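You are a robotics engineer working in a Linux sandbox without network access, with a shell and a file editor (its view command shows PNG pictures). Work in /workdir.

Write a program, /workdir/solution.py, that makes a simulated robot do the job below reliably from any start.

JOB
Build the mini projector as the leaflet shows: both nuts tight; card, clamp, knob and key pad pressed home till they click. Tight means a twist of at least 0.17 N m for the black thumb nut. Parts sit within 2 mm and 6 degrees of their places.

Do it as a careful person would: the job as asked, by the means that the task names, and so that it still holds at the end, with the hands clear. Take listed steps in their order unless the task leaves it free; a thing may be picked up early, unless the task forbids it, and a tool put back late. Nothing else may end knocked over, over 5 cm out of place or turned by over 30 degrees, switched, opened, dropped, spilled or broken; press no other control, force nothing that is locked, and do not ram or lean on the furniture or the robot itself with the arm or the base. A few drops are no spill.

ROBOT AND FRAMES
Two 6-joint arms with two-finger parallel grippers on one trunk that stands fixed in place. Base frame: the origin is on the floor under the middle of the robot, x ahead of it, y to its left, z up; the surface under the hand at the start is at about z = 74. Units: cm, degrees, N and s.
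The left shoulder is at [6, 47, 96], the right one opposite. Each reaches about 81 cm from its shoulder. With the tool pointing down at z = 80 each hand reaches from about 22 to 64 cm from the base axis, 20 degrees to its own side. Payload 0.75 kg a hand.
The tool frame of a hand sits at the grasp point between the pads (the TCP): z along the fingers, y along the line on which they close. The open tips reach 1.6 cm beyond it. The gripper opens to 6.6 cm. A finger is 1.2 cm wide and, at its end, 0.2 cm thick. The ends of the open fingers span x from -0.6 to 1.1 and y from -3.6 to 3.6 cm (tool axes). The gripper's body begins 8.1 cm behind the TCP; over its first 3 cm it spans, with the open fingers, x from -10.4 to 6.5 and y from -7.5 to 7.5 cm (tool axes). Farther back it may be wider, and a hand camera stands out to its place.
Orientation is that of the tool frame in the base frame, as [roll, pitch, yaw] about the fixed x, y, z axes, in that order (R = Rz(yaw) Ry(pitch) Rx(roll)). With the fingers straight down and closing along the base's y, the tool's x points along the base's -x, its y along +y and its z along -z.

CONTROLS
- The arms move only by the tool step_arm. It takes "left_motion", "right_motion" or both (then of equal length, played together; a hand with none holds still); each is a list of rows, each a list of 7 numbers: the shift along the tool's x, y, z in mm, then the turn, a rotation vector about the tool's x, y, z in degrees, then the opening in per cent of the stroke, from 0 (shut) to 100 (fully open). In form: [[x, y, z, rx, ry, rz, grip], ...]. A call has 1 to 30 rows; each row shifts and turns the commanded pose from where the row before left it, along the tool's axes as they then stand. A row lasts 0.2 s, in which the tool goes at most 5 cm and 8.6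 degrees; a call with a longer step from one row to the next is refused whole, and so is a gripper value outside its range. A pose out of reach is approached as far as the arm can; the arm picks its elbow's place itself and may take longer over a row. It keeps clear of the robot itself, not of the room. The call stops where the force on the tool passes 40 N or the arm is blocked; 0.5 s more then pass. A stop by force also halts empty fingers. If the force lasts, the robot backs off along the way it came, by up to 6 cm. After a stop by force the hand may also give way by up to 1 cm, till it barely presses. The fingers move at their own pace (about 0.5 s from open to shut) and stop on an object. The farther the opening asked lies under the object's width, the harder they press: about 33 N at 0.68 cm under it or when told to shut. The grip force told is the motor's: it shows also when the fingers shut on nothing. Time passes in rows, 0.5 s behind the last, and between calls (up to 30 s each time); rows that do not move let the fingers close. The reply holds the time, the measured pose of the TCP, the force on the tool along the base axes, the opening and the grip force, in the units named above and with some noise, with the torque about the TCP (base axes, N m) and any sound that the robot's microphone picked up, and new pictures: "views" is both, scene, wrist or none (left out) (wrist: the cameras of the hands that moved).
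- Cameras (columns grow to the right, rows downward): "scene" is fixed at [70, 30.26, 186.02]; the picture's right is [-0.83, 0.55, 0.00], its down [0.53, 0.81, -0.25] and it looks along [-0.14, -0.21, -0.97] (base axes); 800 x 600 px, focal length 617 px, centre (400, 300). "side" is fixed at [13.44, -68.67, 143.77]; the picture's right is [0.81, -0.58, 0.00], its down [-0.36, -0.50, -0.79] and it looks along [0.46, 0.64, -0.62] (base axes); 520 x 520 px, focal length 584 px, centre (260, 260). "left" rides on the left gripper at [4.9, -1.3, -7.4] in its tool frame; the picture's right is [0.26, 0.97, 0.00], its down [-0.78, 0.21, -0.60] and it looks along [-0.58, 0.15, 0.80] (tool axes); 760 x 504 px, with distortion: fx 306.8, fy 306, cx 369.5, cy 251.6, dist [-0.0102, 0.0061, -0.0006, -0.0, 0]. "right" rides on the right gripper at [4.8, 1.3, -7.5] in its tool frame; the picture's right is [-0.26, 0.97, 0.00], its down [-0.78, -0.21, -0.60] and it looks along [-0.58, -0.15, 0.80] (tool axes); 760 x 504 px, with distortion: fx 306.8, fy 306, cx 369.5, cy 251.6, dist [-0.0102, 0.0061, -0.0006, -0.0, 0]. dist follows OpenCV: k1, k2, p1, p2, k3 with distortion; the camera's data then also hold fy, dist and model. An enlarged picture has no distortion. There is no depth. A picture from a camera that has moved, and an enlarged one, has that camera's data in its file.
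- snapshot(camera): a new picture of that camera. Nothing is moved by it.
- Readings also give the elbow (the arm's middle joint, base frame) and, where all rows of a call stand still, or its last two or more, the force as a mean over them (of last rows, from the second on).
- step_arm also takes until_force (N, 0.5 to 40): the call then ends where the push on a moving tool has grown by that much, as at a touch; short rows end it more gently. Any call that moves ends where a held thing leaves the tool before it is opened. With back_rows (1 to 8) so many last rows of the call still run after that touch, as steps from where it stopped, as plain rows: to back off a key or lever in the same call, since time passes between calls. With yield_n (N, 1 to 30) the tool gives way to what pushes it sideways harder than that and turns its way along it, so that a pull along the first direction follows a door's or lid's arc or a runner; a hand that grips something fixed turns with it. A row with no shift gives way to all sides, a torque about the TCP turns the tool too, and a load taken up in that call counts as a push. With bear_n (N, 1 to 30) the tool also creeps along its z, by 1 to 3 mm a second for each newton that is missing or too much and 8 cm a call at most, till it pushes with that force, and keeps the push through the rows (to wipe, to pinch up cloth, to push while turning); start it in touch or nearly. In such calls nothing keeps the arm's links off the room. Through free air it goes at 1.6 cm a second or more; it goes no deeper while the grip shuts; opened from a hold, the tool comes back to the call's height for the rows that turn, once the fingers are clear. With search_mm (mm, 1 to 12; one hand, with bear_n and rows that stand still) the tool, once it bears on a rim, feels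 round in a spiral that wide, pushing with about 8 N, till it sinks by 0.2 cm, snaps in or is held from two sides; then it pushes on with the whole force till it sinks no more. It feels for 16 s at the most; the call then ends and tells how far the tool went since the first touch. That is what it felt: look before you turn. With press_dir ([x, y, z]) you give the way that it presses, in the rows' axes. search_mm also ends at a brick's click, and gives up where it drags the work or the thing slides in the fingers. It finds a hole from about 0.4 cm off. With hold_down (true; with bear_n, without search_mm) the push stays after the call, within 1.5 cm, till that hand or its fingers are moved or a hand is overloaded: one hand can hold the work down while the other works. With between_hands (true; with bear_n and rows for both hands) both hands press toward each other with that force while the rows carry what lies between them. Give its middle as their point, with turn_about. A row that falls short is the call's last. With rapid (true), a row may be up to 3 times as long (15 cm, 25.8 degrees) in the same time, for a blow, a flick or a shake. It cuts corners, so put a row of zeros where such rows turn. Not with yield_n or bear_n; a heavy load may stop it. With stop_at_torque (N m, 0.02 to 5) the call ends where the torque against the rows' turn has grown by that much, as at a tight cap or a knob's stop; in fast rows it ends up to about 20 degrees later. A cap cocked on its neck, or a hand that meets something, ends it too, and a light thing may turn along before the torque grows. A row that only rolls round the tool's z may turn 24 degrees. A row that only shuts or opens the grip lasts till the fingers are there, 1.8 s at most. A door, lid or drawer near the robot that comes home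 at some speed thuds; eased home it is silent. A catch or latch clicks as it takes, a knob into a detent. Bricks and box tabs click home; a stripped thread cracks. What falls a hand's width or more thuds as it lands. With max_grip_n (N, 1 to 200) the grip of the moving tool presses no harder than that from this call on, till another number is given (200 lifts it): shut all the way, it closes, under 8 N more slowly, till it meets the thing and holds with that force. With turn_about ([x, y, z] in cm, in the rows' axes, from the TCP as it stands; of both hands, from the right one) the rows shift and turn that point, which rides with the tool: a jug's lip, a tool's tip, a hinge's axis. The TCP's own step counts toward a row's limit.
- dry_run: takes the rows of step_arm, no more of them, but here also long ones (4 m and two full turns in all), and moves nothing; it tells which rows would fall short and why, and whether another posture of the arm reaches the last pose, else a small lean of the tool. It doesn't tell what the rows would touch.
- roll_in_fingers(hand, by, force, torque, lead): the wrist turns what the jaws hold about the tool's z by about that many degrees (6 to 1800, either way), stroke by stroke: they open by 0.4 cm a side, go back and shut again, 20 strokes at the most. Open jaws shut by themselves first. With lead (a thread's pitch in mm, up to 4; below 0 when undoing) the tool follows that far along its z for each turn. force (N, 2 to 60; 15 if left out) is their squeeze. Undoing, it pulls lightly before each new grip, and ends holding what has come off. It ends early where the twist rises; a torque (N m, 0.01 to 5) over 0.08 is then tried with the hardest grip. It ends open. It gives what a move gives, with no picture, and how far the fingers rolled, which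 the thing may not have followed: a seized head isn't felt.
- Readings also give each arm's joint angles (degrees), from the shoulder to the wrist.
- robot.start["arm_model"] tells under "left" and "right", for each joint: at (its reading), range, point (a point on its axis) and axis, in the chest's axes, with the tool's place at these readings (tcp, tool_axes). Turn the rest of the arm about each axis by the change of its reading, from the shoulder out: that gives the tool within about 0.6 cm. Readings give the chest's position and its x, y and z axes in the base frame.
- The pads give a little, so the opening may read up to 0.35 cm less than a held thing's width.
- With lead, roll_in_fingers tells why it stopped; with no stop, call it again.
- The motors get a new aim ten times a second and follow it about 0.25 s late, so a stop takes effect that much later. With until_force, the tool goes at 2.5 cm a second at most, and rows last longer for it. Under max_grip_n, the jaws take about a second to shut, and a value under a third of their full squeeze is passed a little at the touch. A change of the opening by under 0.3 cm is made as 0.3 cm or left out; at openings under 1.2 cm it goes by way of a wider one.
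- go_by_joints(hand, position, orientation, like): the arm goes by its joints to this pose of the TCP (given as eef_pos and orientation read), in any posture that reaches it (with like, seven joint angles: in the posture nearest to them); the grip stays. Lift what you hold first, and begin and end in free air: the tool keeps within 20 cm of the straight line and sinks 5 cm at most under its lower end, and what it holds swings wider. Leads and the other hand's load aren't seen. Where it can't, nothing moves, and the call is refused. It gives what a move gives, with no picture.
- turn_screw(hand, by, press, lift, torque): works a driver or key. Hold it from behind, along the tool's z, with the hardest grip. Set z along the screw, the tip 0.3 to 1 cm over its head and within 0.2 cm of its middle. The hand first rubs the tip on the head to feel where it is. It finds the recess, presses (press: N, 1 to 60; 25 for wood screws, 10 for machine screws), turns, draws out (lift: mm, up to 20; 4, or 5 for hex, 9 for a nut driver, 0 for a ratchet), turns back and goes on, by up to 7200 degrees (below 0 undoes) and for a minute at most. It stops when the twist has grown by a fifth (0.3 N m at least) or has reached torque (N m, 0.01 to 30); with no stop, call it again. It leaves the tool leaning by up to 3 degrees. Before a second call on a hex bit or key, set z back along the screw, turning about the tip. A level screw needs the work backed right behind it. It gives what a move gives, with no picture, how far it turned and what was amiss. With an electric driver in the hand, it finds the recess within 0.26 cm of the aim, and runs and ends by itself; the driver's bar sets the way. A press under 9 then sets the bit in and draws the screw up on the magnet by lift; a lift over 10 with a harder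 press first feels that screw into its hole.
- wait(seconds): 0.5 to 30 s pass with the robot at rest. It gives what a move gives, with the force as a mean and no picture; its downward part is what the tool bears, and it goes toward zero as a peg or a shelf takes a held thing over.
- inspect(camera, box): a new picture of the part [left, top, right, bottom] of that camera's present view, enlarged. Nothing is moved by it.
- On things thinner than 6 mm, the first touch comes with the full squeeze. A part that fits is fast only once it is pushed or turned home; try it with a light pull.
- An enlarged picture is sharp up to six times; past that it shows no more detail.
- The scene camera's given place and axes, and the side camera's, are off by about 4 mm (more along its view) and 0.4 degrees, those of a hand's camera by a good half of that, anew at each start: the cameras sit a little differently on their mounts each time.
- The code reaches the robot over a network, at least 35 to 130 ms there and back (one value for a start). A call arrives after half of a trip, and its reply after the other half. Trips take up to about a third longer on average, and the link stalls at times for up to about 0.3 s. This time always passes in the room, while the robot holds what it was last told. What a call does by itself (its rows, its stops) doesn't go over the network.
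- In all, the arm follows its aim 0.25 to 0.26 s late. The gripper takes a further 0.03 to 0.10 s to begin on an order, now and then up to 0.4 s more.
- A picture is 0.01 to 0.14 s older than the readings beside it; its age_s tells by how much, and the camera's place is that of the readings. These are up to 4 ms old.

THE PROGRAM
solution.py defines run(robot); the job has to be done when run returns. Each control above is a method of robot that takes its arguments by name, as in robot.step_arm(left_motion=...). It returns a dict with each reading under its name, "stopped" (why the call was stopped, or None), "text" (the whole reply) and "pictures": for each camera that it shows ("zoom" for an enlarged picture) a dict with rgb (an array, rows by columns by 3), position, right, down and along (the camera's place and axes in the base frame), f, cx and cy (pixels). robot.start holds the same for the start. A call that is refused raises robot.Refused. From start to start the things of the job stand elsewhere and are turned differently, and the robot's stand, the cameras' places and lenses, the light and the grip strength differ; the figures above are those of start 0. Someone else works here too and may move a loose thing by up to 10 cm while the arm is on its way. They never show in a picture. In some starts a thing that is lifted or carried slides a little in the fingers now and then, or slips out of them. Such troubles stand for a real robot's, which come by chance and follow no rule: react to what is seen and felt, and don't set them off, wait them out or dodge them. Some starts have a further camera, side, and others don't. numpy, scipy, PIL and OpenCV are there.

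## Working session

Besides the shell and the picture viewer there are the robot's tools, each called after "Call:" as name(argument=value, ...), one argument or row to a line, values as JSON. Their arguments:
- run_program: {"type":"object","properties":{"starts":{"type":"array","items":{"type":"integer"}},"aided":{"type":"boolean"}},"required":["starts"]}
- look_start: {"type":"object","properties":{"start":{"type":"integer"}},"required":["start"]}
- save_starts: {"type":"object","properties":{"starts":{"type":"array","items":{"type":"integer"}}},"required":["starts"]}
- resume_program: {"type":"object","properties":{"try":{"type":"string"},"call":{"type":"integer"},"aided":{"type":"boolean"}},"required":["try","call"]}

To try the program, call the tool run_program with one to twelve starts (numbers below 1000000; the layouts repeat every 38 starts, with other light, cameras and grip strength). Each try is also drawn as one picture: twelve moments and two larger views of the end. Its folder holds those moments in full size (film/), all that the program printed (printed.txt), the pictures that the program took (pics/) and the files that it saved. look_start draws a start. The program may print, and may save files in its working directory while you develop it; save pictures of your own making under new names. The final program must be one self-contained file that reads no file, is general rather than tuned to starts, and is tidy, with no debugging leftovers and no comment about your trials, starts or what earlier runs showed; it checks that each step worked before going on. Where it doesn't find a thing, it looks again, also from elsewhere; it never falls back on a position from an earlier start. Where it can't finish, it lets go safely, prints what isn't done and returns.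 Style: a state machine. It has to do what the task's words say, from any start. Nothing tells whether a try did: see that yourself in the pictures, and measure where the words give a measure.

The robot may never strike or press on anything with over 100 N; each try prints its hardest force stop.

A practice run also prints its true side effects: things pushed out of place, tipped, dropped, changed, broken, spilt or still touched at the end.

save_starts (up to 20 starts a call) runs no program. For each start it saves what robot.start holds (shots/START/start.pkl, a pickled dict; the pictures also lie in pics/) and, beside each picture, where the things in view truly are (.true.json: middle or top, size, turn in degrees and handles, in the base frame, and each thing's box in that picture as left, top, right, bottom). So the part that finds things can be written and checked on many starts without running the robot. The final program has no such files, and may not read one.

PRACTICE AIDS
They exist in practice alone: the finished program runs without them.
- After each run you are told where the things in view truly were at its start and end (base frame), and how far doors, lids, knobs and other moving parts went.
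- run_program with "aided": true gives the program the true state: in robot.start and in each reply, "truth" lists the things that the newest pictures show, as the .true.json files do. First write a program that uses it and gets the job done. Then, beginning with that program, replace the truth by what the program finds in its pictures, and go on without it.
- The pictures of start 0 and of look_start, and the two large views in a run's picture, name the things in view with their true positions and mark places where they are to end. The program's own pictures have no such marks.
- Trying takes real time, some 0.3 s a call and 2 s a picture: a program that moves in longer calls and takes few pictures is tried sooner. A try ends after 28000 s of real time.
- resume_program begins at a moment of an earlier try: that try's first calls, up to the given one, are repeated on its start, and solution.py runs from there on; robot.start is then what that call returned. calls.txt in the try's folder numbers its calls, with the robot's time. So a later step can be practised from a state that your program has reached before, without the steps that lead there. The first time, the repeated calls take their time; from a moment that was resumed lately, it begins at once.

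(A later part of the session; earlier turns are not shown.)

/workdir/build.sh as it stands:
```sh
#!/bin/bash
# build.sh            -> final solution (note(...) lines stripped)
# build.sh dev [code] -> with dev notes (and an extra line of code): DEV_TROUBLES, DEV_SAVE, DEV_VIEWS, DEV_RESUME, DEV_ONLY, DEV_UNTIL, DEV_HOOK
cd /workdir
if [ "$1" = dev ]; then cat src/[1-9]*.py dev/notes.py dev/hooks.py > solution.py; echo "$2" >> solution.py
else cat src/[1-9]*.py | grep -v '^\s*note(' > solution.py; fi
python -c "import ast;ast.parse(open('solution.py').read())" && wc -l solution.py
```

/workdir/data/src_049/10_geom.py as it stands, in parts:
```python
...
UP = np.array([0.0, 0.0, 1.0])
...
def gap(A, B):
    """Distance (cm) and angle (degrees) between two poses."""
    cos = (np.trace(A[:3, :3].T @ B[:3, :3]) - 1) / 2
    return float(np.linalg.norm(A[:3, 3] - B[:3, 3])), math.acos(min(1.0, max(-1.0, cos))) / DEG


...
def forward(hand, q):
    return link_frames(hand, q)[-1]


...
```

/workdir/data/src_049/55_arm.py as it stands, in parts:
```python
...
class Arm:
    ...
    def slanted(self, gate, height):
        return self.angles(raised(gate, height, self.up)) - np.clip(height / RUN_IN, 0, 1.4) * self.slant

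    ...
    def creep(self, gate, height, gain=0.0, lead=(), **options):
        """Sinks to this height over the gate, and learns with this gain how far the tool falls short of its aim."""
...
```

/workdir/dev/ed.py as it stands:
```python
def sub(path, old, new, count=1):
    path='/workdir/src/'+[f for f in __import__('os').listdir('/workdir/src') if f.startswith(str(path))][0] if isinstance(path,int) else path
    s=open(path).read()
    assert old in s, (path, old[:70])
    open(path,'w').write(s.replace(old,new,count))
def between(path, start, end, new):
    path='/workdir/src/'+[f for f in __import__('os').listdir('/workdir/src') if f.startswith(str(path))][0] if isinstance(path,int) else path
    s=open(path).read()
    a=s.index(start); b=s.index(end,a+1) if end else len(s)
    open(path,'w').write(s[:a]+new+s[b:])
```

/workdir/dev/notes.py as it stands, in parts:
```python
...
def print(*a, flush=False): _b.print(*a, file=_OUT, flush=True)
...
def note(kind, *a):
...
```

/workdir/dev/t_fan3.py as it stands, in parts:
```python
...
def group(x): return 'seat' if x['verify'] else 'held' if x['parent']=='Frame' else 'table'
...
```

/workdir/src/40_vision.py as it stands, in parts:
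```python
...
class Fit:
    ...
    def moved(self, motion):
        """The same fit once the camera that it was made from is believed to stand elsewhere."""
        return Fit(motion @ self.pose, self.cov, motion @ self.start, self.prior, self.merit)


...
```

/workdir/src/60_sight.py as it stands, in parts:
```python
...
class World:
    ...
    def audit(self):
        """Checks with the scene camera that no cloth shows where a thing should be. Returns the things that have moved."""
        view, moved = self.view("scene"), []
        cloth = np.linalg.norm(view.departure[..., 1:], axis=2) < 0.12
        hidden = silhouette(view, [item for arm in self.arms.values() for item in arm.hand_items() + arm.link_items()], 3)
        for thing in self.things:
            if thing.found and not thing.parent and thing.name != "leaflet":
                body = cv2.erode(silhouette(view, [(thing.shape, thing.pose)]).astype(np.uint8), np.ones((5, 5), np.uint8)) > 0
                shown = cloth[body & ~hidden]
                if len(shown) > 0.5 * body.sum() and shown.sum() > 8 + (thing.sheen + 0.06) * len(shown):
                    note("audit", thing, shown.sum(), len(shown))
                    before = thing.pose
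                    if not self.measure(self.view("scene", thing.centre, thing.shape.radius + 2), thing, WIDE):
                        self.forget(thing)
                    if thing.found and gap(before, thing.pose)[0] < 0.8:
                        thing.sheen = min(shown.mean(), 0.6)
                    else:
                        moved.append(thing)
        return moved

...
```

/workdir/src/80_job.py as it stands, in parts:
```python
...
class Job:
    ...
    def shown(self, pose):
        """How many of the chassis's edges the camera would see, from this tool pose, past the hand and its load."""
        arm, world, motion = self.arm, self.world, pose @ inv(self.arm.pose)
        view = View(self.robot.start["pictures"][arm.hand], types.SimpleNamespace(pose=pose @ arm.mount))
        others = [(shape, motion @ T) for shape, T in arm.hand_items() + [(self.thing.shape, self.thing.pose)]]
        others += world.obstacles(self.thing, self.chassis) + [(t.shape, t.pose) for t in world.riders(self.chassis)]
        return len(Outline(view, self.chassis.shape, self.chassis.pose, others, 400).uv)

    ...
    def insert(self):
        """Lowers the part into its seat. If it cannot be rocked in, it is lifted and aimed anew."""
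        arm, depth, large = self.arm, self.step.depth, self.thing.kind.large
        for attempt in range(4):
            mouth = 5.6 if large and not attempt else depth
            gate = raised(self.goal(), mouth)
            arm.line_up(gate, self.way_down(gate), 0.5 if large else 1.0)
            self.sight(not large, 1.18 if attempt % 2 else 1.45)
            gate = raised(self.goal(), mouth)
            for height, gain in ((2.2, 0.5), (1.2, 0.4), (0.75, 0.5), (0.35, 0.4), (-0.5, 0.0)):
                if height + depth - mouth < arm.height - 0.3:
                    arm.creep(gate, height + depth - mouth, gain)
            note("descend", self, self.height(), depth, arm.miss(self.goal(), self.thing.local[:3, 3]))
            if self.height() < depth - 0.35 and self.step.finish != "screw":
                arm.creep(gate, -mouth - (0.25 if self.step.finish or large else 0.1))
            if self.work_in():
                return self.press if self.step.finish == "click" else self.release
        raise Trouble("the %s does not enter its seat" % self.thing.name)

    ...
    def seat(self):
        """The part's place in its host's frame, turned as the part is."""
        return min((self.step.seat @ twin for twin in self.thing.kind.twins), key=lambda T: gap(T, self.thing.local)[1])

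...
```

```bash
cd /workdir/dev; python - <<'E'
from ed import *
sub(60,'''                    if thing.found and gap(before, thing.pose)[0] < 0.8:
                        thing.sheen = min(shown.mean(), 0.6)
                    else:
                        moved.append(thing)
''','''                    distance = gap(before, thing.pose)[0] if thing.found else np.inf
                    if distance < 2:
                        thing.sheen = min(shown.mean(), 0.6)
                    if distance >= 0.8:
                        moved.append(thing)
''')
E
cd ..; awk '/plan nut/{n++} n>=1' runs/050_start218/log.txt | cut -c1-190 | awk '/SCREW/{f=1} f' | head -90; grep -n -B12 -A12 "out of reach" runs/050_start214/log.txt | cut -c1-190
```

```text
SCREW t=816 cpu=112 c495
   TRUTH c498 black thumb nut [28.9 -28.9 74.6] -> [29.0 -4.5 81.2] tilt 0 yaw 46.0
   see #181 projector 0.51 d=[0.5 -0.3 -0.8] [-0.0 0.3 -0.3] 
   servo [0.1 0.3 -1.3]
   stroke 319.33 twist 0.05 z 82.33 q6 159 open 2.06 f 32.6 F[-1 -3 4] [0.15 0.02 2.20] 
   see #182 projector 0.47 d=[-0.6 -0.3 -0.2] [0.4 -0.2 -0.1] 
   servo [1.6 -1.7 -2.1] [1.7 -1.7 -2.2] [2.3 -0.9 -0.0] [-0.1 -0.1 0.5]
   stroke 638.18 twist 0.03 z 82.13 q6 159 open 2.04 f 33.1 F[-1 -0 -1] [0.15 -0.03 2.02] 
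   see #183 projector 0.48 d=[-0.3 -0.3 -0.2] [0.4 -0.2 0.1] 
   servo [0.8 1.7 -0.8] [0.4 -0.3 -0.4]
   stroke 956.82 twist 0.07 z 82.19 q6 159 open 2.08 f 33.8 F[-0 -4 3] [0.10 0.02 2.10] 
   see #184 projector 0.48 d=[0.1 -0.3 -0.0] [0.2 -0.1 -0.2] 
   servo [2.7 1.3 1.5] [0.6 -3.1 -1.9] [2.6 0.2 1.6] [-0.9 -0.6 -1.0]
   stroke 1276.10 twist 0.06 z 82.31 q6 159 open 2.05 f 32.9 F[-2 -1 2] [-0.02 -0.03 2.23] 
   see #185 projector 0.49 d=[-0.1 -0.1 -0.2] [0.2 -0.1 0.1] 
   servo [2.5 -0.7 -1.6] [0.9 -0.3 -1.7] [-1.1 -1.2 -0.5]
   stroke 1595.19 twist 0.03 z 82.16 q6 159 open 2.05 f 32.8 F[-2 -2 1] [-0.13 -0.04 2.10] 
   see #186 projector 0.48 d=[0.3 0.1 0.0] [0.2 -0.0 -0.2] 
   servo [1.6 0.3 -1.2] [1.0 -2.0 -0.3] [2.1 0.7 3.6] [1.0 0.1 -0.3]
   stroke 1915.48 twist 0.05 z 82.13 q6 160 open 2.08 f 32.9 F[-1 -4 4] [0.17 0.05 2.08] 
   see #187 projector 0.48 d=[-0.5 -0.4 -0.1] [0.1 -0.1 -0.2] 
   TEXT c557 stopped in row 26 (right hand): the torque grew by the amount asked; the commanded pose is now the measured one
   servo [1.8 -1.7 -0.7] [0.3 -1.1 -0.3]
   stroke 2176.86 twist -0.28 z 82.16 q6 101 open 2.05 f 33.6 F[-0 -0 1] [-0.05 -0.06 2.11] : the torque grew by the amount asked; t
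   stroke 2176.86 twist 0.22 z 82.15 q6 103 open 2.03 f 32.9 F[-0 1 0] [-0.07 -0.05 2.11] 
   stroke 2176.86 twist 0.28 z 82.16 q6 105 open 2.03 f 33.5 F[0 0 -0] [-0.11 -0.03 2.12] 
VERIFY t=923 cpu=114 c561
   see #188 projector 0.58 d=[-1.0 0.5 -0.3] [0.1 0.4 0.5] 
   VERIFY #189 nut snug 0.50 loose 0.51 [-0.0 0.5 -1.4] [1.3 2.2 2.7] bare 0.29
   SEATED nut [0.1 -1.2 -1.0]
CHOOSE t=923 cpu=114 c562
   plan nut right w2.2 lean25->(52,0)25 + left w2.2 lean25->(56,36)25 + left w2.2 lean0->(38,13)0
APPROACH t=923 cpu=116 c562
   see #190 nut 0.44 d=[0.8 -1.4 -0.9] [0.2 0.1 4.5] err [167 -310 -61]
   turns nut [0.00]
GRASP t=930 cpu=116 c566
   servo [-0.3 -1.2 -0.3]
   see #191 nut 0.45 d=[0.5 -0.5 -0.4] [-0.1 -0.2 -1.3] err [167 -309 -60]
   servo [0.6 0.2 0.7] [3.0 1.8 0.5] [-3.9 -2.0 -0.0] [-1.1 -0.1 -1.0]
   grip 2.08 of 2.20 f=32.4
LIFT t=939 cpu=116 c573
CARRY t=942 cpu=116 c574
   see #192 nut 0.48 d=[2.1 2.9 -1.0] [-2.4 1.6 0.4] err [237 48 32]
SET_DOWN t=947 cpu=116 c577
   servo [-0.8 -2.4 -2.5] [-1.7 -3.2 -5.9] [-1.1 -2.4 -2.7]
RELEASE t=952 cpu=116 c580
CHOOSE t=956 cpu=116 c582
   plan nut left w2.2 lean25->(36,24)25 + left w2.2 lean0->(38,13)0
APPROACH t=968 cpu=118 c585
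   see #193 nut 0.49 d=[-0.7 -0.7 -0.7] [0.0 0.2 -3.5] err [233 48 -61]
   turns nut [0.00]
GRASP t=977 cpu=118 c589
   servo [-3.0 1.8 -5.5]
   see #194 nut 0.49 d=[0.3 -0.6 -0.5] [-0.2 -0.1 0.1] err [233 48 -61]
   servo [-3.4 1.8 -4.8] [-1.6 0.9 -1.2]
   grip 2.08 of 2.20 f=32.7
LIFT t=985 cpu=118 c594
CARRY t=988 cpu=118 c595
   see #195 nut 0.46 d=[-0.9 -2.1 -1.3] [2.5 -2.8 -0.0] err [68 285 25]
SET_DOWN t=990 cpu=118 c598
   servo [1.9 -2.5 5.7] [-0.3 -1.5 2.0] [-0.1 -1.0 -2.6]
RELEASE t=996 cpu=118 c601
CHOOSE t=999 cpu=119 c603
   plan nut left w2.2 lean0->(38,13)0
APPROACH t=999 cpu=119 c603
   see #196 nut 0.51 d=[-0.4 0.6 -1.3] [0.1 0.2 -4.5] err [72 288 -61]
   turns nut [0.00]
GRASP t=1004 cpu=119 c606
   servo [-1.0 -0.1 0.5]
   see #197 nut 0.54 d=[0.5 -0.2 -1.3] [0.1 0.2 -0.1] err [72 287 -61]
   servo [-0.4 -0.2 0.1] [0.8 -0.1 0.3]
   grip 2.08 of 2.20 f=26.3
LIFT t=1010 cpu=119 c611
CARRY t=1012 cpu=119 c612
   see #198 nut 0.51 d=[-0.3 -0.9 -1.3] [1.3 -5.3 -0.2] err [95 171 50]
   see #199 projector 0.59 d=[0.2 0.3 -0.4] [-0.6 -0.1 0.1] 
INSERT t=1017 cpu=119 c614
   servo [1.2 0.7 -1.4]
   see #200 nut 0.48 d=[-0.1 -0.4 -0.7] [0.2 -2.3 -0.1] err [98 173 24]
   see #201 projector 0.61 d=[0.2 -0.3 -0.5] [-0.5 0.0 -0.0] 
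   servo [6.6 -0.3 3.8] [4.8 0.8 2.4] [3.7 0.3 -4.9]
   DOWN h 0.99 of 1.00 xy[3.7 0.2] F[-4 3 10] RIM
   ROCK0 h 0.99 -> 0.94 xy[2.6 1.2] F[-1 3 10] 
   ROCK1 h 0.94 -> 0.88 xy[1.6 2.1] F[-0 -1 12] 
   ROCK2 h 0.88 -> 0.67 xy[2.2 4.0] F[1 -4 13] 
   ROCK2 h 0.67 -> 0.60 xy[1.3 2.7] F[2 -3 10] 
   see #202 nut 0.32 d=[-0.4 -1.4 -1.8] [5.5 -2.0 0.1] err [95 167 5]
RELEASE t=1038 cpu=120 c624
SCREW t=1039 cpu=120 c625
   see #203 projector 0.53 d=[0.5 -0.4 1.2] [-0.4 -0.4 -0.3] 
92-APPROACH t=166 cpu=43 c83
93-   TRUTH c86 yellow lens clamp [37.9 1.3 74.6] -> [51.7 -32.1 74.6] tilt 90 yaw 0.0
94-   see #26 chassis 0.67 d=[-0.4 -1.2 0.1] [-0.2 0.1 -0.1] err [-3 -3 1]
95-   turns chassis [0.66 0.26]
96-GRASP t=175 cpu=44 c87
97-   servo [-0.7 -0.1 -3.1]
98-   see #27 chassis 0.68 d=[-0.4 -0.1 0.1] [0.0 0.1 0.1] err [-3 -2 1]
99-   servo [0.0 0.6 -0.7] [-0.2 1.7 -2.0] [-0.2 2.3 -1.2] [0.3 3.8 0.0] [0.3 3.4 0.1]
100-   grip 1.08 of 0.81 f=32.8
101-LIFT t=188 cpu=44 c95
102-   see #28 chassis 0.36 d=[6.7 5.2 -4.2] [-13.1 0.2 -1.5] err [4 -2 -2]
103-CARRY t=194 cpu=45 c98
104:carry: a pose is out of reach
105-RECOVER t=194 cpu=45 c98
106-CHOOSE t=197 cpu=45 c100
107-   plan chassis left w0.8 lean27->(44,8)27
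108-CARRY t=199 cpu=45 c101
109-   see #29 chassis 0.38 d=[0.2 -0.1 0.8] [-0.1 0.0 0.0] err [4 -2 -2]
110-SET_DOWN t=201 cpu=45 c104
111-   servo [5.0 -3.6 11.4] [4.8 -3.0 5.5] [4.7 -2.9 -0.3]
112-RELEASE t=205 cpu=45 c107
113-CHOOSE t=209 cpu=45 c109
114-EXAMINE t=209 cpu=45 c109
115-   TRUTH c111 projector chassis [58.3 4.6 77.5] -> [43.1 8.5 77.5] tilt 0 yaw -179.0
116-   see #30 cradle 0.64 d=[0.2 0.9 2.3] [-0.4 0.0 -0.6] 
```

```bash
cd /workdir; awk '/SCREW t=1039/{f=1} f' runs/050_start218/log.txt | cut -c1-190 | head -90; cat src/55_arm.py
```

```text
SCREW t=1039 cpu=120 c625
   see #203 projector 0.53 d=[0.5 -0.4 1.2] [-0.4 -0.4 -0.3] 
screw: the nut is not tight yet
   servo [-0.5 -0.6 -0.3]
RECOVER t=1052 cpu=120 c633
CHOOSE t=1054 cpu=120 c635
SURVEY t=1054 cpu=120 c635
   enter projector 0.58 [33.9 4.5] -151
CHOOSE t=1062 cpu=121 c639
SCREW t=1062 cpu=122 c639
   see #204 projector 0.65 d=[-0.2 -0.8 -0.9] [-0.2 0.4 -0.0] 
   see #205 nut 0.09 d=[-1.0 -4.9 -2.0] [1.9 3.0 -0.4] err [96 163 4]
   see #206 nut 0.16 d=[9.2 -9.9 5.2] [-11.8 9.0 9.7] err [106 158 12]
screw: the nut does not show on its stud
RECOVER t=1073 cpu=122 c643
CHOOSE t=1076 cpu=122 c645
SURVEY t=1076 cpu=122 c645
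   see #207 projector 0.60 d=[0.2 0.6 2.5] [-0.0 -0.1 -0.1] 
   RIVALS #208 nut r2:0.43 r0:0.28 r2:0.27 r2:0.26 [39.2 11.3 81.8] | tilt 88 true 0 [28.8, -4.4, 80.6]
CHOOSE t=1084 cpu=128 c650
EXAMINE t=1084 cpu=128 c650
   see #209 projector 0.62 d=[0.4 -0.7 -0.8] [-0.1 -0.1 0.0] 
   RIVALS #210 nut r2:0.46 r2:0.31 r1:0.20 r2:0.17 [39.1 11.3 81.3] | tilt 87 true 0 [28.8, -4.4, 80.6]
   see #211 projector 0.61 d=[-0.2 -0.1 -0.5] [-0.0 -0.2 -0.1] 
   RIVALS #212 nut r2:0.43 r2:0.32 r1:0.21 r2:0.16 [39.0 11.2 81.2] | tilt 90 true 0 [28.8, -4.4, 80.6]
CHOOSE t=1108 cpu=140 c655
   plan nut left w2.2 lean38->(32,28)40
APPROACH t=1108 cpu=148 c655
   see #213 projector 0.68 d=[-0.6 -0.7 -0.6] [-0.5 -0.0 -0.3] 
   see #214 nut 0.47 d=[-0.0 -0.2 -0.0] [1.2 -0.1 -0.1] err [102 156 6]
GRASP t=1130 cpu=149 c659
   servo [-1.8 -1.4 -0.5]
   see #215 projector 0.72 d=[0.1 -0.2 -0.7] [-0.5 -0.2 -0.1] 
   see #216 nut 0.44 d=[0.6 0.2 0.1] [0.3 -4.4 0.4] err [103 156 6]
   servo [-0.0 0.4 0.5] [0.2 -0.1 -0.1]
   grip 2.04 of 2.20 f=32.8
LIFT t=1138 cpu=149 c664
CARRY t=1140 cpu=149 c665
   see #217 nut 0.50 d=[0.6 1.5 0.4] [2.3 -0.4 0.4] err [31 327 32]
SET_DOWN t=1149 cpu=149 c669
   servo [-0.2 -1.6 1.1] [-0.4 -0.8 -0.3] [-0.7 -0.5 -2.1]
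RELEASE t=1154 cpu=149 c672
CHOOSE t=1158 cpu=149 c674
EXAMINE t=1158 cpu=149 c674
   RIVALS #218 nut r0:0.49 r1:0.28 r2:0.21 r2:0.18 [32.0 28.0 74.5] | tilt 3 true 0 [28.9, -4.4, 80.6]
   RIVALS #219 nut r0:0.49 r1:0.30 r0:0.20 r0:0.17 [31.9 28.0 74.5] | tilt 2 true 0 [28.9, -4.4, 80.6]
CHOOSE t=1173 cpu=158 c678
   plan nut left w2.2 lean0->(39,13)0
APPROACH t=1173 cpu=159 c678
   see #220 nut 0.48 d=[-0.0 -0.7 -0.5] [-2.8 -0.3 -1.4] err [30 323 -61]
   turns nut [0.00]
GRASP t=1182 cpu=159 c681
   servo [-1.1 -0.6 1.9]
   see #221 nut 0.51 d=[0.4 0.0 -0.4] [-1.2 0.6 0.9] err [31 323 -60]
   servo [0.1 1.1 -0.8] [0.8 0.1 -0.6]
   grip 2.05 of 2.20 f=32.9
LIFT t=1190 cpu=159 c686
CARRY t=1192 cpu=159 c687
   see #222 nut 0.51 d=[-0.0 -0.7 -1.0] [4.5 -2.0 0.3] err [97 170 50]
   see #223 projector 0.57 d=[1.0 1.2 -0.3] [-0.3 0.1 0.2] 
INSERT t=1200 cpu=160 c690
   servo [0.4 2.0 -2.1]
   see #224 nut 0.54 d=[-0.0 -0.0 -0.1] [-0.0 -2.3 0.6] err [99 171 24]
   see #225 projector 0.59 d=[0.2 0.0 -0.4] [-0.2 -0.4 0.4] 
   servo [2.0 2.9 -0.3] [2.2 1.1 -0.3] [1.2 1.1 -5.1]
   DOWN h 1.00 of 1.00 xy[1.2 1.2] F[-2 2 11] RIM
   ROCK0 h 1.00 -> 0.98 xy[0.9 1.0] F[-2 0 10] 
   ROCK1 h 0.98 -> 0.46 xy[-0.3 -1.2] F[2 -1 8] 
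   see #226 nut 0.47 d=[0.3 -0.1 0.1] [0.5 1.0 -0.6] err [98 171 5]
RELEASE t=1214 cpu=160 c698
SCREW t=1215 cpu=160 c699
   see #227 projector 0.55 d=[0.4 1.5 -0.2] [0.2 -0.2 0.6] 
   servo [-1.5 -0.7 0.1] [0.2 -1.0 2.0] [2.9 -2.2 2.7] [1.7 -1.3 2.8] [-0.1 0.4 0.2]
   stroke 318.69 twist 0.03 z 82.06 q6 -159 open 2.04 f 33.5 F[-1 2 -1] [-0.09 0.02 2.02] 
   see #228 projector 0.60 d=[0.3 -0.5 -0.1] [-0.0 0.3 -0.1] 
   servo [0.4 -2.2 0.4] [-0.1 0.2 -1.2]
   stroke 637.78 twist 0.06 z 82.37 q6 -159 open 2.08 f 33.3 F[0 1 0] [0.12 -0.03 2.34] 
   see #229 projector 0.60 d=[-0.3 0.2 0.1] [-0.0 0.4 0.2] 
   servo [2.1 -1.1 1.2] [-0.5 0.9 0.6]
   stroke 956.84 twist 0.08 z 82.04 q6 -159 open 2.05 f 33.0 F[-2 3 0] [-0.05 -0.01 2.01] 
   see #230 projector 0.60 d=[-0.3 0.0 -0.0] [0.1 0.2 -0.0] 
   servo [1.3 -1.0 1.2] [0.3 -0.2 -0.9]
   stroke 1275.98 twist 0.08 z 82.29 q6 -159 open 2.04 f 33.1 F[-0 -0 1] [0.10 -0.03 2.27] 
   see #231 projector 0.56 d=[0.2 -1.0 1.8] [-0.6 -0.6 -0.2] 
   servo [-0.4 0.0 -0.0]
   stroke 1595.96 twist 0.02 z 82.11 q6 -160 open 2.08 f 32.9 F[-1 -1 -0] [0.16 0.11 2.05] 
   see #232 projector 0.56 d=[-0.5 0.4 1.0] [-0.4 -0.4 0.2] 
   servo [-0.6 -0.8 -1.4] [-1.0 1.1 -2.1] [-0.9 1.0 -2.4] [-1.0 1.1 -2.6] [-2.7 0.7 -1.8] [-0.0 0.0 0.9]
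   stroke 1916.46 twist 0.05 z 82.06 q6 -161 open 2.06 f 33.0 F[-1 1 5] [0.14 0.09 1.97] 
   see #233 projector 0.57 d=[-0.0 -0.2 0.7] [-0.3 -0.3 0.3] 


# ---------------------------------------------------------------- arms

RUN_IN = 1.2


class Trouble(Exception):
    """A step did not work out; the state machine looks again and retries."""


def pose_of(reply, hand):
    T = shift(*reply[hand + "_eef_pos"])
    T[:3, :3] = Rotation.from_euler("xyz", reply[hand + "_orientation"], degrees=True).as_matrix()
    return T


def line(A, B, step=2.5):
    """Poses from A (left out) to B, slowing toward the end."""
    distance, angle = gap(A, B)
    count = math.ceil(1.5 * max(distance / step, angle / 6.0, 0.1))
    return [blend(A, B, 1 - (1 - (i + 1) / count) ** 1.5) for i in range(count)]


class Arm:
    """Moves the true tool pose, making up for the joints' offsets, sag and friction."""

    SAG = np.array([0.0, -0.115, -0.14, -0.8, -0.8, 0.0])
    FRICTION = np.array([0.25, 0.7, 0.4, 0.12, 0.15, 0.3])
    STICKY = np.array([0.2, 0.2, 0.2, 0.06, 0.06, 0.3])
    RUN_UP = np.array([0.35, 0.4, 0.35, 0.25, 0.25, 0.6])
    STIFFNESS = np.array([2.0, 4.3, 2.1, 0.43, 1.0, 0.3])
    WRIST = np.array([0, 0, 0, 1, 1, 1])
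    FLEX = spread(0.025, 0.025, 0.1, 0.06)

    def __init__(self, robot, belief, hand):
        self.robot, self.hand = robot, hand
        self.joints = Joints(belief, hand)
        self.tool = Frame(belief, self.joints, np.eye(4), self.FLEX)
        self.aim, self.grip, self.heard = None, FULL_OPENING, ""
        self.way, self.bias, self.slant, self.height, self.up = np.ones(6), np.zeros(3), np.zeros(6), 0.0, UP
        self.calibrated = self.parked = False
        self.adrift = True
        self.take(robot.start)
        self.mount = inv(pose_of(robot.start, hand)) @ camera_pose(robot.start["pictures"][hand])
        self.camera = Frame(belief, self.tool, self.mount, spread(0.2, 0.25, 0.15, 0.15))

    @property
    def pose(self):
        return self.tool.pose

    @property
    def roll(self):
        return MIRROR[self.hand] * self.joints.read[5]

    def shoulder_torque(self, weight):
        """What the shoulder has to bear (N m) with this weight (N) in the hand."""
        return gravity_torques(self.hand, self.joints.read)[1] - weight * jacobian(self.hand, self.joints.read)[2, 1] / 100

    def hand_items(self):
        return [(jaws(round(self.opening, 1)), self.pose), (PALM, self.pose)]

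    def link_items(self):
        frames = link_frames(self.hand, self.joints.read)
        return [(UPPER_LINK, frames[1]), (FORE_LINK, frames[2])]

    def take(self, reply):
        self.reply, self.opening = reply, reply[self.hand + "_opening"]
        self.twist = -pose_of(reply, self.hand)[:3, 2] @ reply[self.hand + "_wrist_torque"]
        self.heard += reply["text"]
        read = inverse(self.hand, pose_of(reply, self.hand))
        told = np.delete(reply[self.hand + "_joint angles"], 2)
        self.follow(read if np.abs(read - told).max() < 3 else told)
        if reply["stopped"]:
            sag = self.SAG * gravity_torques(self.hand, self.joints.read)
            self.aim = forward(self.hand, self.joints.read + sag - np.clip(sag, -self.FRICTION, self.FRICTION))
            self.bias, self.adrift = np.zeros(3), True
        return reply

    def follow(self, read):
        before = self.joints.pose
        self.joints.take(read)
        distance, angle = gap(before, self.joints.pose)
        keep = math.exp(-distance / 25 - angle / 60)
        self.tool.fade(keep, self.FLEX)
        self.tool.local = from_twist(keep * to_twist(self.tool.local))

    def angles(self, pose):
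        """The joint readings at which the tool truly has this pose."""
        q = inverse(self.hand, pose @ inv(self.tool.local))
        if np.isnan(q).any():
            raise Trouble("a pose is out of reach")
        return q - self.joints.offsets - Joints.BENDING * gravity_torques(self.hand, q)

    def aim_for(self, q):
        """The pose to command so that the joints, turning the way they do, come to rest at these readings."""
        return shift(*self.bias) @ forward(self.hand, q + self.SAG * gravity_torques(self.hand, q) + self.FRICTION * self.way)

    def row(self, step):
        self.aim = self.aim @ from_twist(step)
        return [*step[:3] * 10, *step[3:] / DEG, min(100.0, 100 * self.grip / FULL_OPENING)]

    def rows_to(self, aims):
        rows = []
        for target in aims:
            distance, angle = gap(self.aim, target)
            for left in range(math.ceil(max(distance / 4.8, angle / 8.3, 0.5)), 0, -1):
                rows.append(self.row(to_twist(inv(self.aim) @ target) / left))
        return rows

    def roll_rows(self, degrees, pace):
        count = math.ceil(abs(degrees) / pace)
        return [self.row(np.r_[0, 0, 0, 0, 0, degrees / count * DEG]) for _ in range(count)]

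    def play(self, rows, **options):
        """Runs rows; returns why they were stopped, if they were."""
        self.parked = False
        for first in range(0, len(rows), 30):
            motion = {self.hand + "_motion": np.array(rows[first:first + 30]).tolist()}
            if self.take(self.robot.step_arm(**motion, **options))["stopped"]:
                break
        return self.reply["stopped"]

    def send(self, aims, **options):
        if self.play(self.rows_to(aims), **options):
            raise Trouble("the %s arm %s" % (self.hand, self.reply["stopped"]))

    def jump(self, pose):
        """Goes by the joints through free air. That makes the commanded pose known again, as it is not after a stop."""
        q, self.bias = self.angles(pose), np.zeros(3)
        aim = self.aim_for(q)
        angles = Rotation.from_matrix(aim[:3, :3]).as_euler("xyz", degrees=True)
        reply = self.robot.go_by_joints(hand=self.hand, position=aim[:3, 3].tolist(), orientation=angles.tolist(),
                                        like=np.insert(q, 2, 0).tolist())
        self.aim, self.adrift = aim, False
        self.take(reply)

    def aims_along(self, path):
        """Commands for a path of joint readings. A joint that would have to turn back only a little stays."""
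        expected, aims = self.joints.read, []
        for q in path:
            moves = ((q - expected) * self.way > 0) | (np.abs(q - expected) > self.STICKY)
            self.way = np.where(moves, np.sign(q - expected), self.way)
            expected = np.where(moves, q, expected)
            aims.append(self.aim_for(expected))
        return aims

    def glide(self, poses, **options):
        """Follows true tool poses."""
        self.send(self.aims_along([self.angles(pose) for pose in poses]), **options)

    def leaning(self, pose, force):
        """The command that keeps the tool at a pose while it bears straight down with this force."""
        q = self.angles(pose)
        torques = -force * jacobian(self.hand, q)[2] / 100
        self.way = np.where(np.abs(torques) > 0.3 * self.STIFFNESS * self.FRICTION, np.sign(torques), self.way)
        return self.aim_for(q + torques / self.STIFFNESS)

    def slanted(self, gate, height):
        return self.angles(raised(gate, height, self.up)) - np.clip(height / RUN_IN, 0, 1.4) * self.slant

    def line_up(self, gate, path, scale=1.0, up=UP):
        """Follows a path to above a gate pose and starts down toward it. Each joint gets a run-up, so that it
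        keeps turning one way from here on and its friction stays the same."""
        self.up, natural = up, self.angles(gate) - self.angles(raised(gate, RUN_IN, up))
        way = np.where(np.abs(natural) > 0.06, np.sign(natural), self.way)
        self.slant, self.height = scale * way * np.maximum(self.RUN_UP - np.abs(natural), 0), 1.5 * RUN_IN
        aims = self.aims_along([self.angles(pose) - 1.4 * self.slant for pose in path + [raised(gate, self.height, up)]])
        self.way = way
        self.creep(gate, RUN_IN, 0.8, aims)

    def creep(self, gate, height, gain=0.0, lead=(), **options):
        """Sinks to this height over the gate, and learns with this gain how far the tool falls short of its aim."""
        heights = np.linspace(self.height, height, 1 + max(2, math.ceil(abs(self.height - height) / 0.35)))[1:]
        self.height = height
        self.send([*lead] + [self.aim_for(self.slanted(gate, h)) for h in heights], **options)
        error = forward(self.hand, self.slanted(gate, height))[:3, 3] - forward(self.hand, self.joints.read)[:3, 3]
        note("servo", self, error)
        if np.linalg.norm(error) < (1.2 if lead else 0.7):
            self.bias = np.clip(self.bias + gain * error, -0.9, 0.9)

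    def settle(self, pose):
        """Makes up for most of what the tool misses a pose by, but for no more than a few millimetres."""
        error = self.angles(pose) - self.joints.read
        error *= min(0.8, 0.4 / max(1e-6, np.linalg.norm(self.miss(pose))))
        way = np.where(np.abs(error) > self.STICKY, np.sign(error), self.way)
        change = np.where(error * way > 0, error, 0) + self.FRICTION * (way - self.way)
        self.way = way
        self.send([forward(self.hand, inverse(self.hand, self.aim) + change)] * 2)
        note("servo", self, self.miss(pose))

    def rock(self, pose, force, size):
        """Bears down at a pose while the wrist circles the tips by up to size (cm) and twists them to and fro."""
        q = inverse(self.hand, self.leaning(pose, force)) - self.FRICTION * self.way * self.WRIST
        self.way, aims = self.way * (1 - self.WRIST), []
        for k, share in enumerate(np.r_[np.linspace(0.25, 1, 7), np.ones(6), 0.7, 0.4, 0]):
            swing = np.array([0, 0, 0, math.cos(k), math.sin(k), math.sin(1.4 * k)])
            reach = self.FRICTION + size / DEG / np.array([1, 1, 1, HAND_LENGTH * max(0.5, math.sin(q[4] * DEG)), HAND_LENGTH, 5.5])
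            aims.append(forward(self.hand, q + share * swing * reach))
        self.send(aims)

    def miss(self, pose, point=(0, 0, TIP)):
        """How far a point that rides on the tool is from where this tool pose would put it."""
        return apply(pose, point) - apply(self.pose, point)

    def set_grip(self, opening, **options):
        self.grip = min(max(opening, 0.0), FULL_OPENING)
        self.send([self.aim] * 2, **options)
```

```bash
cd /workdir; cat > dev/downstats.py <<'E'
import re,glob,sys,collections,numpy as np
rows=[]
for f in sorted(glob.glob('/workdir/runs/0*/log.txt')):
    run=f.split('/')[-2]
    if int(run[:3])<int(sys.argv[1]): continue
    name=None; L=open(f).read().split('\n'); cur=None
    for i,l in enumerate(L):
        m=re.match(r'   plan (.*?) (left|right) w',l)
        if m: name=m.group(1)
        if l.startswith('INSERT'): cur=dict(run=run,name=name,downs=[],bad=False,prev=[]); rows.append(cur)
        m=re.match(r'   DOWN h (\S+) of (\S+) xy\[(\S+) (\S+)\]',l)
        if m and cur is not None:
            s=re.findall(r'\[(\S+) (\S+) (\S+)\]',L[i-1]); cur['downs'].append((np.hypot(float(m.group(3)),float(m.group(4))),'RIM' in l, np.hypot(float(s[-2][0]),float(s[-2][1])) if len(s)>1 else 0))
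        if cur is not None and re.match(r'(insert|verify|screw|press|release|push_home): ',l): cur['bad']=l
        if 'SEATED' in l or l.startswith('APPROACH'): cur=None
rows=[r for r in rows if r['downs']]
print(len(rows))
for lo,hi in ((0,1),(1,1.5),(1.5,2),(2,2.5),(2.5,3),(3,4),(4,99)):
    R=[r for r in rows if lo<=r['downs'][0][2]<hi]
    print('pre-miss',lo,hi,len(R),'rim %.2f'%np.mean([r['downs'][0][1] for r in R] or [0]),'retry %.3f'%np.mean([len(r['downs'])>1 for r in R] or [0]),'bad',sum(bool(r['bad']) for r in R))
for r in rows:
    if r['bad']: print(r['run'],r['name'],[tuple(np.round(d,1)) for d in np.array(r['downs'],float).tolist()][:1],len(r['downs']),r['bad'][:70])
E
python dev/downstats.py 40
```

```text
976
pre-miss 0 1 521 rim 0.26 retry 0.004 bad 9
pre-miss 1 1.5 212 rim 0.32 retry 0.014 bad 8
pre-miss 1.5 2 101 rim 0.39 retry 0.020 bad 1
pre-miss 2 2.5 66 rim 0.23 retry 0.000 bad 3
pre-miss 2.5 3 45 rim 0.29 retry 0.044 bad 0
pre-miss 3 4 25 rim 0.36 retry 0.040 bad 1
pre-miss 4 99 6 rim 0.83 retry 0.167 bad 2
040_start78 nut [(np.float64(0.9), np.float64(1.0), np.float64(1.0))] 1 screw: the nut is not tight yet
040_start79 nut [(np.float64(2.0), np.float64(1.0), np.float64(0.9))] 1 screw: the nut is not tight yet
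040_start81 cover [(np.float64(2.2), np.float64(1.0), np.float64(1.1))] 1 verify: the cover does not sit in its place
040_start81 nut [(np.float64(0.5), np.float64(0.0), np.float64(1.0))] 1 screw: the nut is not tight yet
040_start83 white plate [(np.float64(0.1), np.float64(0.0), np.float64(0.9))] 1 verify: the white plate does not sit in its place
040_start83 lens [(np.float64(3.8), np.float64(0.0), np.float64(0.9))] 1 verify: the lens does not sit in its place
040_start83 lens [(np.float64(1.1), np.float64(0.0), np.float64(0.7))] 1 insert: the lens has turned in the fingers
040_start83 lens [(np.float64(1.9), np.float64(0.0), np.float64(1.3))] 1 insert: the lens has turned in the fingers
040_start83 lens [(np.float64(1.6), np.float64(0.0), np.float64(2.3))] 1 verify: the lens does not sit in its place
040_start83 lens [(np.float64(0.9), np.float64(0.0), np.float64(1.3))] 1 verify: the lens does not sit in its place
040_start86 lens [(np.float64(1.7), np.float64(0.0), np.float64(2.2))] 1 insert: the lens has turned in the fingers
042_start100 fan [(np.float64(0.9), np.float64(1.0), np.float64(0.4))] 4 insert: the fan does not enter its seat
042_start90 nut [(np.float64(1.4), np.float64(1.0), np.float64(0.8))] 1 screw: the nut is not tight yet
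042_start93 lens [(np.float64(0.9), np.float64(1.0), np.float64(3.2))] 1 verify: the lens does not sit in its place
042_start94 lens [(np.float64(1.2), np.float64(1.0), np.float64(1.8))] 1 insert: the lens has turned in the fingers
042_start97 clamp [(np.float64(15.3), np.float64(1.0), np.float64(6.9))] 4 insert: the clamp does not enter its seat
042_start97 clamp [(np.float64(3.0), np.float64(1.0), np.float64(1.5))] 3 insert: the right arm stopped in row 15 (right hand): the held thing l
048_start47 nut [(np.float64(0.6), np.float64(0.0), np.float64(2.1))] 1 screw: the nut is not tight yet
050_start215 nut [(np.float64(0.3), np.float64(0.0), np.float64(1.0))] 1 screw: the nut is not tight yet
050_start216 cover [(np.float64(1.1), np.float64(1.0), np.float64(0.8))] 1 verify: the cover does not sit in its place
050_start218 nut [(np.float64(3.7), np.float64(1.0), np.float64(4.9))] 1 screw: the nut does not show on its stud
050_start221 lens [(np.float64(1.2), np.float64(1.0), np.float64(0.4))] 1 insert: the lens has turned in the fingers
050_start222 lens [(np.float64(0.5), np.float64(1.0), np.float64(0.9))] 1 insert: the lens has turned in the fingers
050_start224 nut [(np.float64(1.2), np.float64(1.0), np.float64(1.0))] 1 screw: the nut is not tight yet
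```

```bash
cd /workdir; for r in 050_start215 050_start224 048_start47 042_start90; do echo == $r; grep -B9 -A1 "not tight yet" runs/$r/log.txt | cut -c1-200; done; grep -B14 -A12 "cover does not sit" runs/050_start216/log.txt | cut -c1-180
```

```text
== 050_start215
   TRUTH c576 orange heat filter [39.4 13.4 77.0] -> [39.0 13.1 77.0] tilt 0 yaw 88.0
   TRUTH c576 blue picture panel [39.4 12.0 77.0] -> [38.9 11.8 77.0] tilt 0 yaw -92.0
   TRUTH c576 grooved lens plate [39.4 10.4 77.0] -> [38.9 10.4 77.0] tilt 0 yaw 88.0
   TRUTH c576 green framed mirror [39.5 6.6 77.0] -> [38.8 6.4 77.0] tilt 0 yaw -47.0
   TRUTH c576 speaker [33.5 11.1 75.9] -> [33.0 11.1 75.9] tilt 0 yaw -92.0
   TRUTH c576 projector lens [32.3 6.5 77.4] -> [31.7 6.6 77.4] tilt 0 yaw -92.0
   TRUTH c576 yellow lens clamp [35.0 6.5 77.2] -> [34.3 6.5 77.2] tilt 0 yaw -92.0
   TRUTH c576 black thumb nut [42.1 4.1 80.7] -> [41.3 3.8 80.6] tilt 0 yaw -91.0
   see #182 projector 0.56 d=[-4.2 -0.7 -0.4] [0.0 0.1 -2.6] 
screw: the nut is not tight yet
RECOVER t=920 cpu=104 c578
== 050_start224
   stroke 1593.67 twist 0.04 z 82.14 q6 -159 open 2.03 f 33.1 F[-0 -1 -0] [0.15 0.17 2.07] 
   see #207 projector 0.52 d=[-1.0 1.9 -0.3] [0.1 0.1 0.2] 
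   stroke 1912.49 twist 0.03 z 82.05 q6 -159 open 2.08 f 32.8 F[1 -2 0] [0.17 0.12 1.98] 
   see #208 projector 0.53 d=[-0.3 0.6 -0.6] [0.3 0.1 0.2] 
   stroke 2231.86 twist 0.02 z 82.08 q6 -159 open 2.05 f 32.9 F[1 -1 0] [0.35 0.19 2.02] 
   see #209 projector 0.52 d=[-0.6 1.3 -0.7] [0.4 0.0 0.5] 
   TEXT c665 stopped in row 30 (left hand): the held thing left the tool; the commanded pose is now the measured one
   servo [2.7 -2.2 0.8] [-0.3 0.1 0.6]
   stroke 2548.02 twist -0.02 z 82.37 q6 -156 open 0.00 f 23.1 F[0 -0 -0] [-0.54 0.82 2.31]  the held thing left the tool; the comma
screw: the nut is not tight yet
RECOVER t=1100 cpu=149 c667
== 048_start47
   TRUTH c570 grooved lens plate [36.8 4.2 77.0] -> [36.2 3.9 77.0] tilt 0 yaw -154.0
   TRUTH c570 green framed mirror [33.2 2.4 77.0] -> [32.6 2.2 77.0] tilt 0 yaw -109.0
   TRUTH c570 cooling fan [41.6 13.2 76.8] -> [41.3 12.8 76.8] tilt 0 yaw -154.0
   TRUTH c570 white projector cover [37.2 7.2 79.0] -> [36.8 6.9 79.0] tilt 0 yaw -154.0
   TRUTH c570 red driver card [39.1 10.8 76.8] -> [38.7 10.5 76.8] tilt 0 yaw 26.0
   see #186 projector 0.43 d=[-4.1 -2.6 -0.1] [0.1 -0.1 -1.4] 
   TEXT c575 stopped in row 30 (right hand): the held thing left the tool; the commanded pose is now the measured one
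   servo [-0.4 1.4 -0.5] [-1.1 -0.9 0.2]
   stroke 2234.33 twist -0.00 z 82.23 q6 159 open 0.00 f 21.0 F[-0 0 -1] [-0.74 0.08 2.16] : the held thing left the tool; the comm
screw: the nut is not tight yet
RECOVER t=972 cpu=96 c577
== 042_start90
   see #232 projector 0.56 d=[-2.6 0.3 -0.9] [0.2 0.3 -0.5] 
   servo [-0.7 -2.1 -4.4] [-0.8 -2.2 -2.6] [-0.1 0.9 -2.3] [-1.6 -0.4 -1.6] [1.1 2.8 4.6] [0.2 0.7 2.1]
   stroke 1597.41 twist 0.02 z 81.97 q6 159 open 2.09 f 29.0 F[-2 -1 0] [0.27 0.15 1.88] 
   see #233 projector 0.61 d=[0.3 -0.3 1.4] [-0.6 -0.7 1.0] 
   stroke 1916.87 twist 0.07 z 82.24 q6 159 open 2.05 f 29.3 F[1 1 1] [0.13 0.03 2.16] 
   see #234 projector 0.53 d=[0.5 1.4 1.7] [-0.7 -1.0 0.0] 
   TEXT c786 stopped in row 30 (right hand): the held thing left the tool; the commanded pose is now the measured one
   servo [0.7 -1.7 1.5] [1.4 -0.5 0.2] [1.6 -0.5 0.0] [2.1 0.5 -0.1] [2.6 0.3 -0.3] [2.6 -2.2 -0.2]
   stroke 2229.90 twist -0.02 z 82.37 q6 153 open 0.00 f 19.8 F[-1 1 -2] [-0.61 1.02 2.29] : the held thing left the tool; the comm
screw: the nut is not tight yet
RECOVER t=1358 cpu=144 c788
   servo [0.6 0.4 0.7] [0.5 -0.2 -0.2] [0.3 -0.5 0.1] [0.8 0.0 0.7] [1.0 -0.4 -3.9]
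   DOWN h 1.08 of 1.20 xy[0.9 -0.6] F[-0 0 3] RIM
   ROCK0 h 1.08 -> 0.75 xy[1.7 -0.3] F[1 2 3] 
   ROCK0 h 0.75 -> 0.62 xy[1.4 -1.7] F[1 1 6] 
   ROCK1 h 0.62 -> 0.60 xy[1.3 -1.7] F[1 1 8] 
   ROCK2 h 0.60 -> 0.58 xy[1.3 -1.6] F[1 2 11] 
   see #158 cover 0.62 d=[-0.2 -2.0 0.5] [-4.2 0.3 -1.1] err [1 -2 -1]
RELEASE t=700 cpu=93 c433
VERIFY t=704 cpu=93 c436
   TRUTH c437 white projector cover [45.9 -21.2 77.4] -> [39.4 8.5 79.8] tilt 4 yaw -121.0
   see #159 chassis 0.00 d=[0.0 0.0 0.0] [0.0 0.0 0.0] err [-1 -1 1]
   VERIFY #160 cover snug 0.47 loose 0.66 [-2.1 -0.8 6.3] [-4.0 0.1 -0.7] bare 0.12
   see #161 chassis 0.00 d=[0.0 0.0 0.0] [0.0 0.0 0.0] err [-1 -1 1]
   VERIFY #162 cover snug 0.37 loose 0.59 [-1.4 -0.3 7.1] [-3.7 0.3 -0.6] bare 0.03
verify: the cover does not sit in its place
RECOVER t=708 cpu=95 c439
CHOOSE t=711 cpu=95 c441
   plan cover left w1.3 lean4->(40,8)0
APPROACH t=721 cpu=95 c443
   see #163 chassis 0.00 d=[0.0 0.0 0.0] [0.0 0.0 0.0] err [-1 -1 1]
   see #164 cover 0.57 d=[-0.3 0.5 0.9] [-0.1 -0.3 -0.1] err [-0 -1 -0]
GRASP t=730 cpu=96 c447
   servo [-0.1 1.2 -0.3]
   see #165 chassis 0.00 d=[0.0 0.0 0.0] [0.0 0.0 0.0] err [-1 -1 1]
   see #166 cover 0.58 d=[-0.2 0.0 -0.3] [0.2 0.1 0.0] err [-0 -1 -0]
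   servo [-0.1 0.1 0.7] [0.7 0.5 0.4]
   grip 1.33 of 1.28 f=30.2
```

```bash
cd /workdir/dev; python - <<'E'
from ed import *
sub(80,'''            for height, gain in ((2.2, 0.5), (1.2, 0.4), (0.75, 0.5), (0.35, 0.4), (-0.5, 0.0)):
                if height + depth - mouth < arm.height - 0.3:
                    arm.creep(gate, height + depth - mouth, gain)
''','''            for height, gain in ((2.2, 0.5), (1.2, 0.4), (0.75, 0.5), (0.35, 0.4)):
                if height + depth - mouth < arm.height - 0.3:
                    arm.creep(gate, height + depth - mouth, gain)
            if not large and attempt < 2 and np.linalg.norm(arm.error[:2]) > 0.38:
                continue
            arm.creep(gate, depth - mouth - 0.5)
''')
sub(55,'''        error = forward(self.hand, self.slanted(gate, height))[:3, 3] - forward(self.hand, self.joints.read)[:3, 3]
        note("servo", self, error)
        if np.linalg.norm(error) < (1.2 if lead else 0.7):
            self.bias = np.clip(self.bias + gain * error, -0.9, 0.9)
''','''        self.error = forward(self.hand, self.slanted(gate, height))[:3, 3] - forward(self.hand, self.joints.read)[:3, 3]
        note("servo", self, self.error)
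        if np.linalg.norm(self.error) < (1.2 if lead else 0.7):
            self.bias = np.clip(self.bias + gain * self.error, -0.9, 0.9)
''')
sub(55,'''        self.way, self.bias, self.slant, self.height, self.up = np.ones(6), np.zeros(3), np.zeros(6), 0.0, UP
''','''        self.way, self.bias, self.error = np.ones(6), np.zeros(3), np.zeros(3)
        self.slant, self.height, self.up = np.zeros(6), 0.0, UP
''')
sub(80,'''Lowers the part into its seat. If it cannot be rocked in, it is lifted and aimed anew.''','''Lowers the part into its seat. If it comes down askew or cannot be rocked in, it is lifted and aimed anew.''')
E
cd ..; ./build.sh dev "DEV_TROUBLES=20; DEV_SAVE=1; DEV_VIEWS=1"
```

```text
3087 solution.py
```

Call:
run_program(
  starts=[224,220],
  aided=true,
)

```text
start 224: the program ran to its end; ended at 1257 s after 768 calls; force stops 0; side effects: none; picture: runs/053_start224/film.png
truly, at the start (base frame, cm): projector chassis middle [48.6, 5.5, 77.5], turned 24.0 degrees; finned lamp block middle [57.6, 45.5, 76.2], turned 114.0 degrees; reflector funnel middle [56.1, 36.5, 76.2], turned -39.0 degrees; grooved lens plate middle [45.3, 35.3, 76.8], turned -105.0 degrees; orange heat filter middle [43.3, 27.5, 76.8], turned -105.0 degrees; blue picture panel middle [46.4, 39.1, 76.8], turned -105.0 degrees; grooved lens plate middle [42.2, 23.7, 76.8], turned -105.0 degrees; green framed mirror middle [44.3, 31.4, 76.8], turned -105.0 degrees; cooling fan middle [31.2, 41.2, 76.0], turned -69.0 degrees; green main board middle [32.1, 11.8, 75.0], turned 77.0 degrees; speaker middle [29.0, 29.0, 75.1], turned -158.0 degrees; projector lens middle [47.2, -10.3, 75.8], turned -163.0 degrees; white projector cover middle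 [45.6, -34.4, 77.4], turned 93.0 degrees; red driver card middle [28.0, 19.9, 75.8], turned -92.0 degrees; yellow lens clamp middle [30.3, -0.4, 74.6], turned 57.0 degrees; black thumb nut middle [36.0, -44.7, 74.6], turned 177.0 degrees
truly, at the end (base frame, cm): projector chassis middle [34.5, 7.9, 77.5], turned -109.0 degrees; finned lamp block middle [39.2, 14.4, 77.0], turned -109.0 degrees; reflector funnel middle [38.3, 11.6, 77.0], turned -109.0 degrees; grooved lens plate middle [37.6, 9.4, 77.0], turned -109.0 degrees; orange heat filter middle [37.1, 8.0, 77.0], turned -109.0 degrees; blue picture panel middle [36.7, 6.7, 77.0], turned -109.0 degrees; grooved lens plate middle [36.2, 5.4, 77.0], turned 71.0 degrees; green framed mirror middle [35.0, 1.6, 77.0], turned 116.0 degrees; cooling fan middle [33.5, 15.2, 76.8], turned -109.0 degrees; green main board middle [32.1, 11.7, 76.3], turned -109.0 degrees; speaker middle [30.8, 7.7, 75.9], turned 71.0 degrees; projector lens middle [28.2, 3.8, 77.4], turned -109.0 degrees; white projector cover middle [34.5, 7.9, 79.0], turned -109.0 degrees; red driver card middle [33.3, 11.7, 76.8], turned -109.0 degrees; yellow lens clamp middle [30.7, 3.1, 77.2], turned 72.0 degrees; black thumb nut middle [32.4, 17.4, 80.6], turned 44.0 degrees

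start 220: the program ran to its end; ended at 1475 s after 819 calls; force stops 0; side effects: none; picture: runs/053_start220/film.png
truly, at the start (base frame, cm): projector chassis middle [43.4, -0.3, 77.5], turned -92.0 degrees; finned lamp block middle [52.4, 14.0, 76.2], turned 89.0 degrees; reflector funnel middle [31.1, -0.3, 76.2], turned 137.0 degrees; grooved lens plate middle [50.5, 35.2, 76.8], turned -79.0 degrees; orange heat filter middle [52.0, 27.3, 76.8], turned -79.0 degrees; blue picture panel middle [49.8, 39.1, 76.8], turned -79.0 degrees; grooved lens plate middle [52.7, 23.4, 76.8], turned -79.0 degrees; green framed mirror middle [51.3, 31.3, 76.8], turned -79.0 degrees; cooling fan middle [61.5, 7.1, 76.0], turned 50.0 degrees; green main board middle [62.0, 26.0, 75.0], turned -70.0 degrees; speaker middle [67.9, 34.8, 75.1], turned 151.0 degrees; projector lens middle [57.3, -4.7, 75.8], turned -85.0 degrees; white projector cover middle [54.9, -23.4, 77.4], turned -95.0 degrees; red driver card middle [32.3, 15.7, 75.8], turned -52.0 degrees; yellow lens clamp middle [55.4, 4.5, 74.6], turned 40.0 degrees; black thumb nut middle [37.8, -25.6, 74.6], turned 148.0 degrees
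truly, at the end (base frame, cm): projector chassis middle [31.1, -0.6, 77.5], turned -93.0 degrees; finned lamp block middle [34.0, 7.0, 77.0], turned -93.0 degrees; reflector funnel middle [33.8, 4.1, 77.0], turned -93.0 degrees; grooved lens plate middle [33.6, 1.7, 77.0], turned -93.0 degrees; orange heat filter middle [33.5, 0.3, 77.0], turned -93.0 degrees; blue picture panel middle [33.5, -1.1, 77.0], turned -93.0 degrees; grooved lens plate middle [33.4, -2.5, 77.0], turned -93.0 degrees; green framed mirror middle [33.2, -6.5, 77.0], turned 132.0 degrees; cooling fan middle [28.2, 6.2, 76.8], turned -93.0 degrees; green main board middle [27.8, 2.5, 76.3], turned -93.0 degrees; speaker middle [27.6, -1.7, 75.9], turned 87.0 degrees; projector lens middle [26.1, -6.1, 77.4], turned -93.0 degrees; white projector cover middle [31.1, -0.5, 79.0], turned -93.0 degrees; red driver card middle [28.9, 2.8, 76.8], turned 86.0 degrees; yellow lens clamp middle [28.7, -6.2, 77.2], turned -93.0 degrees; black thumb nut middle [35.6, -9.1, 80.6], turned 76.0 degrees
```

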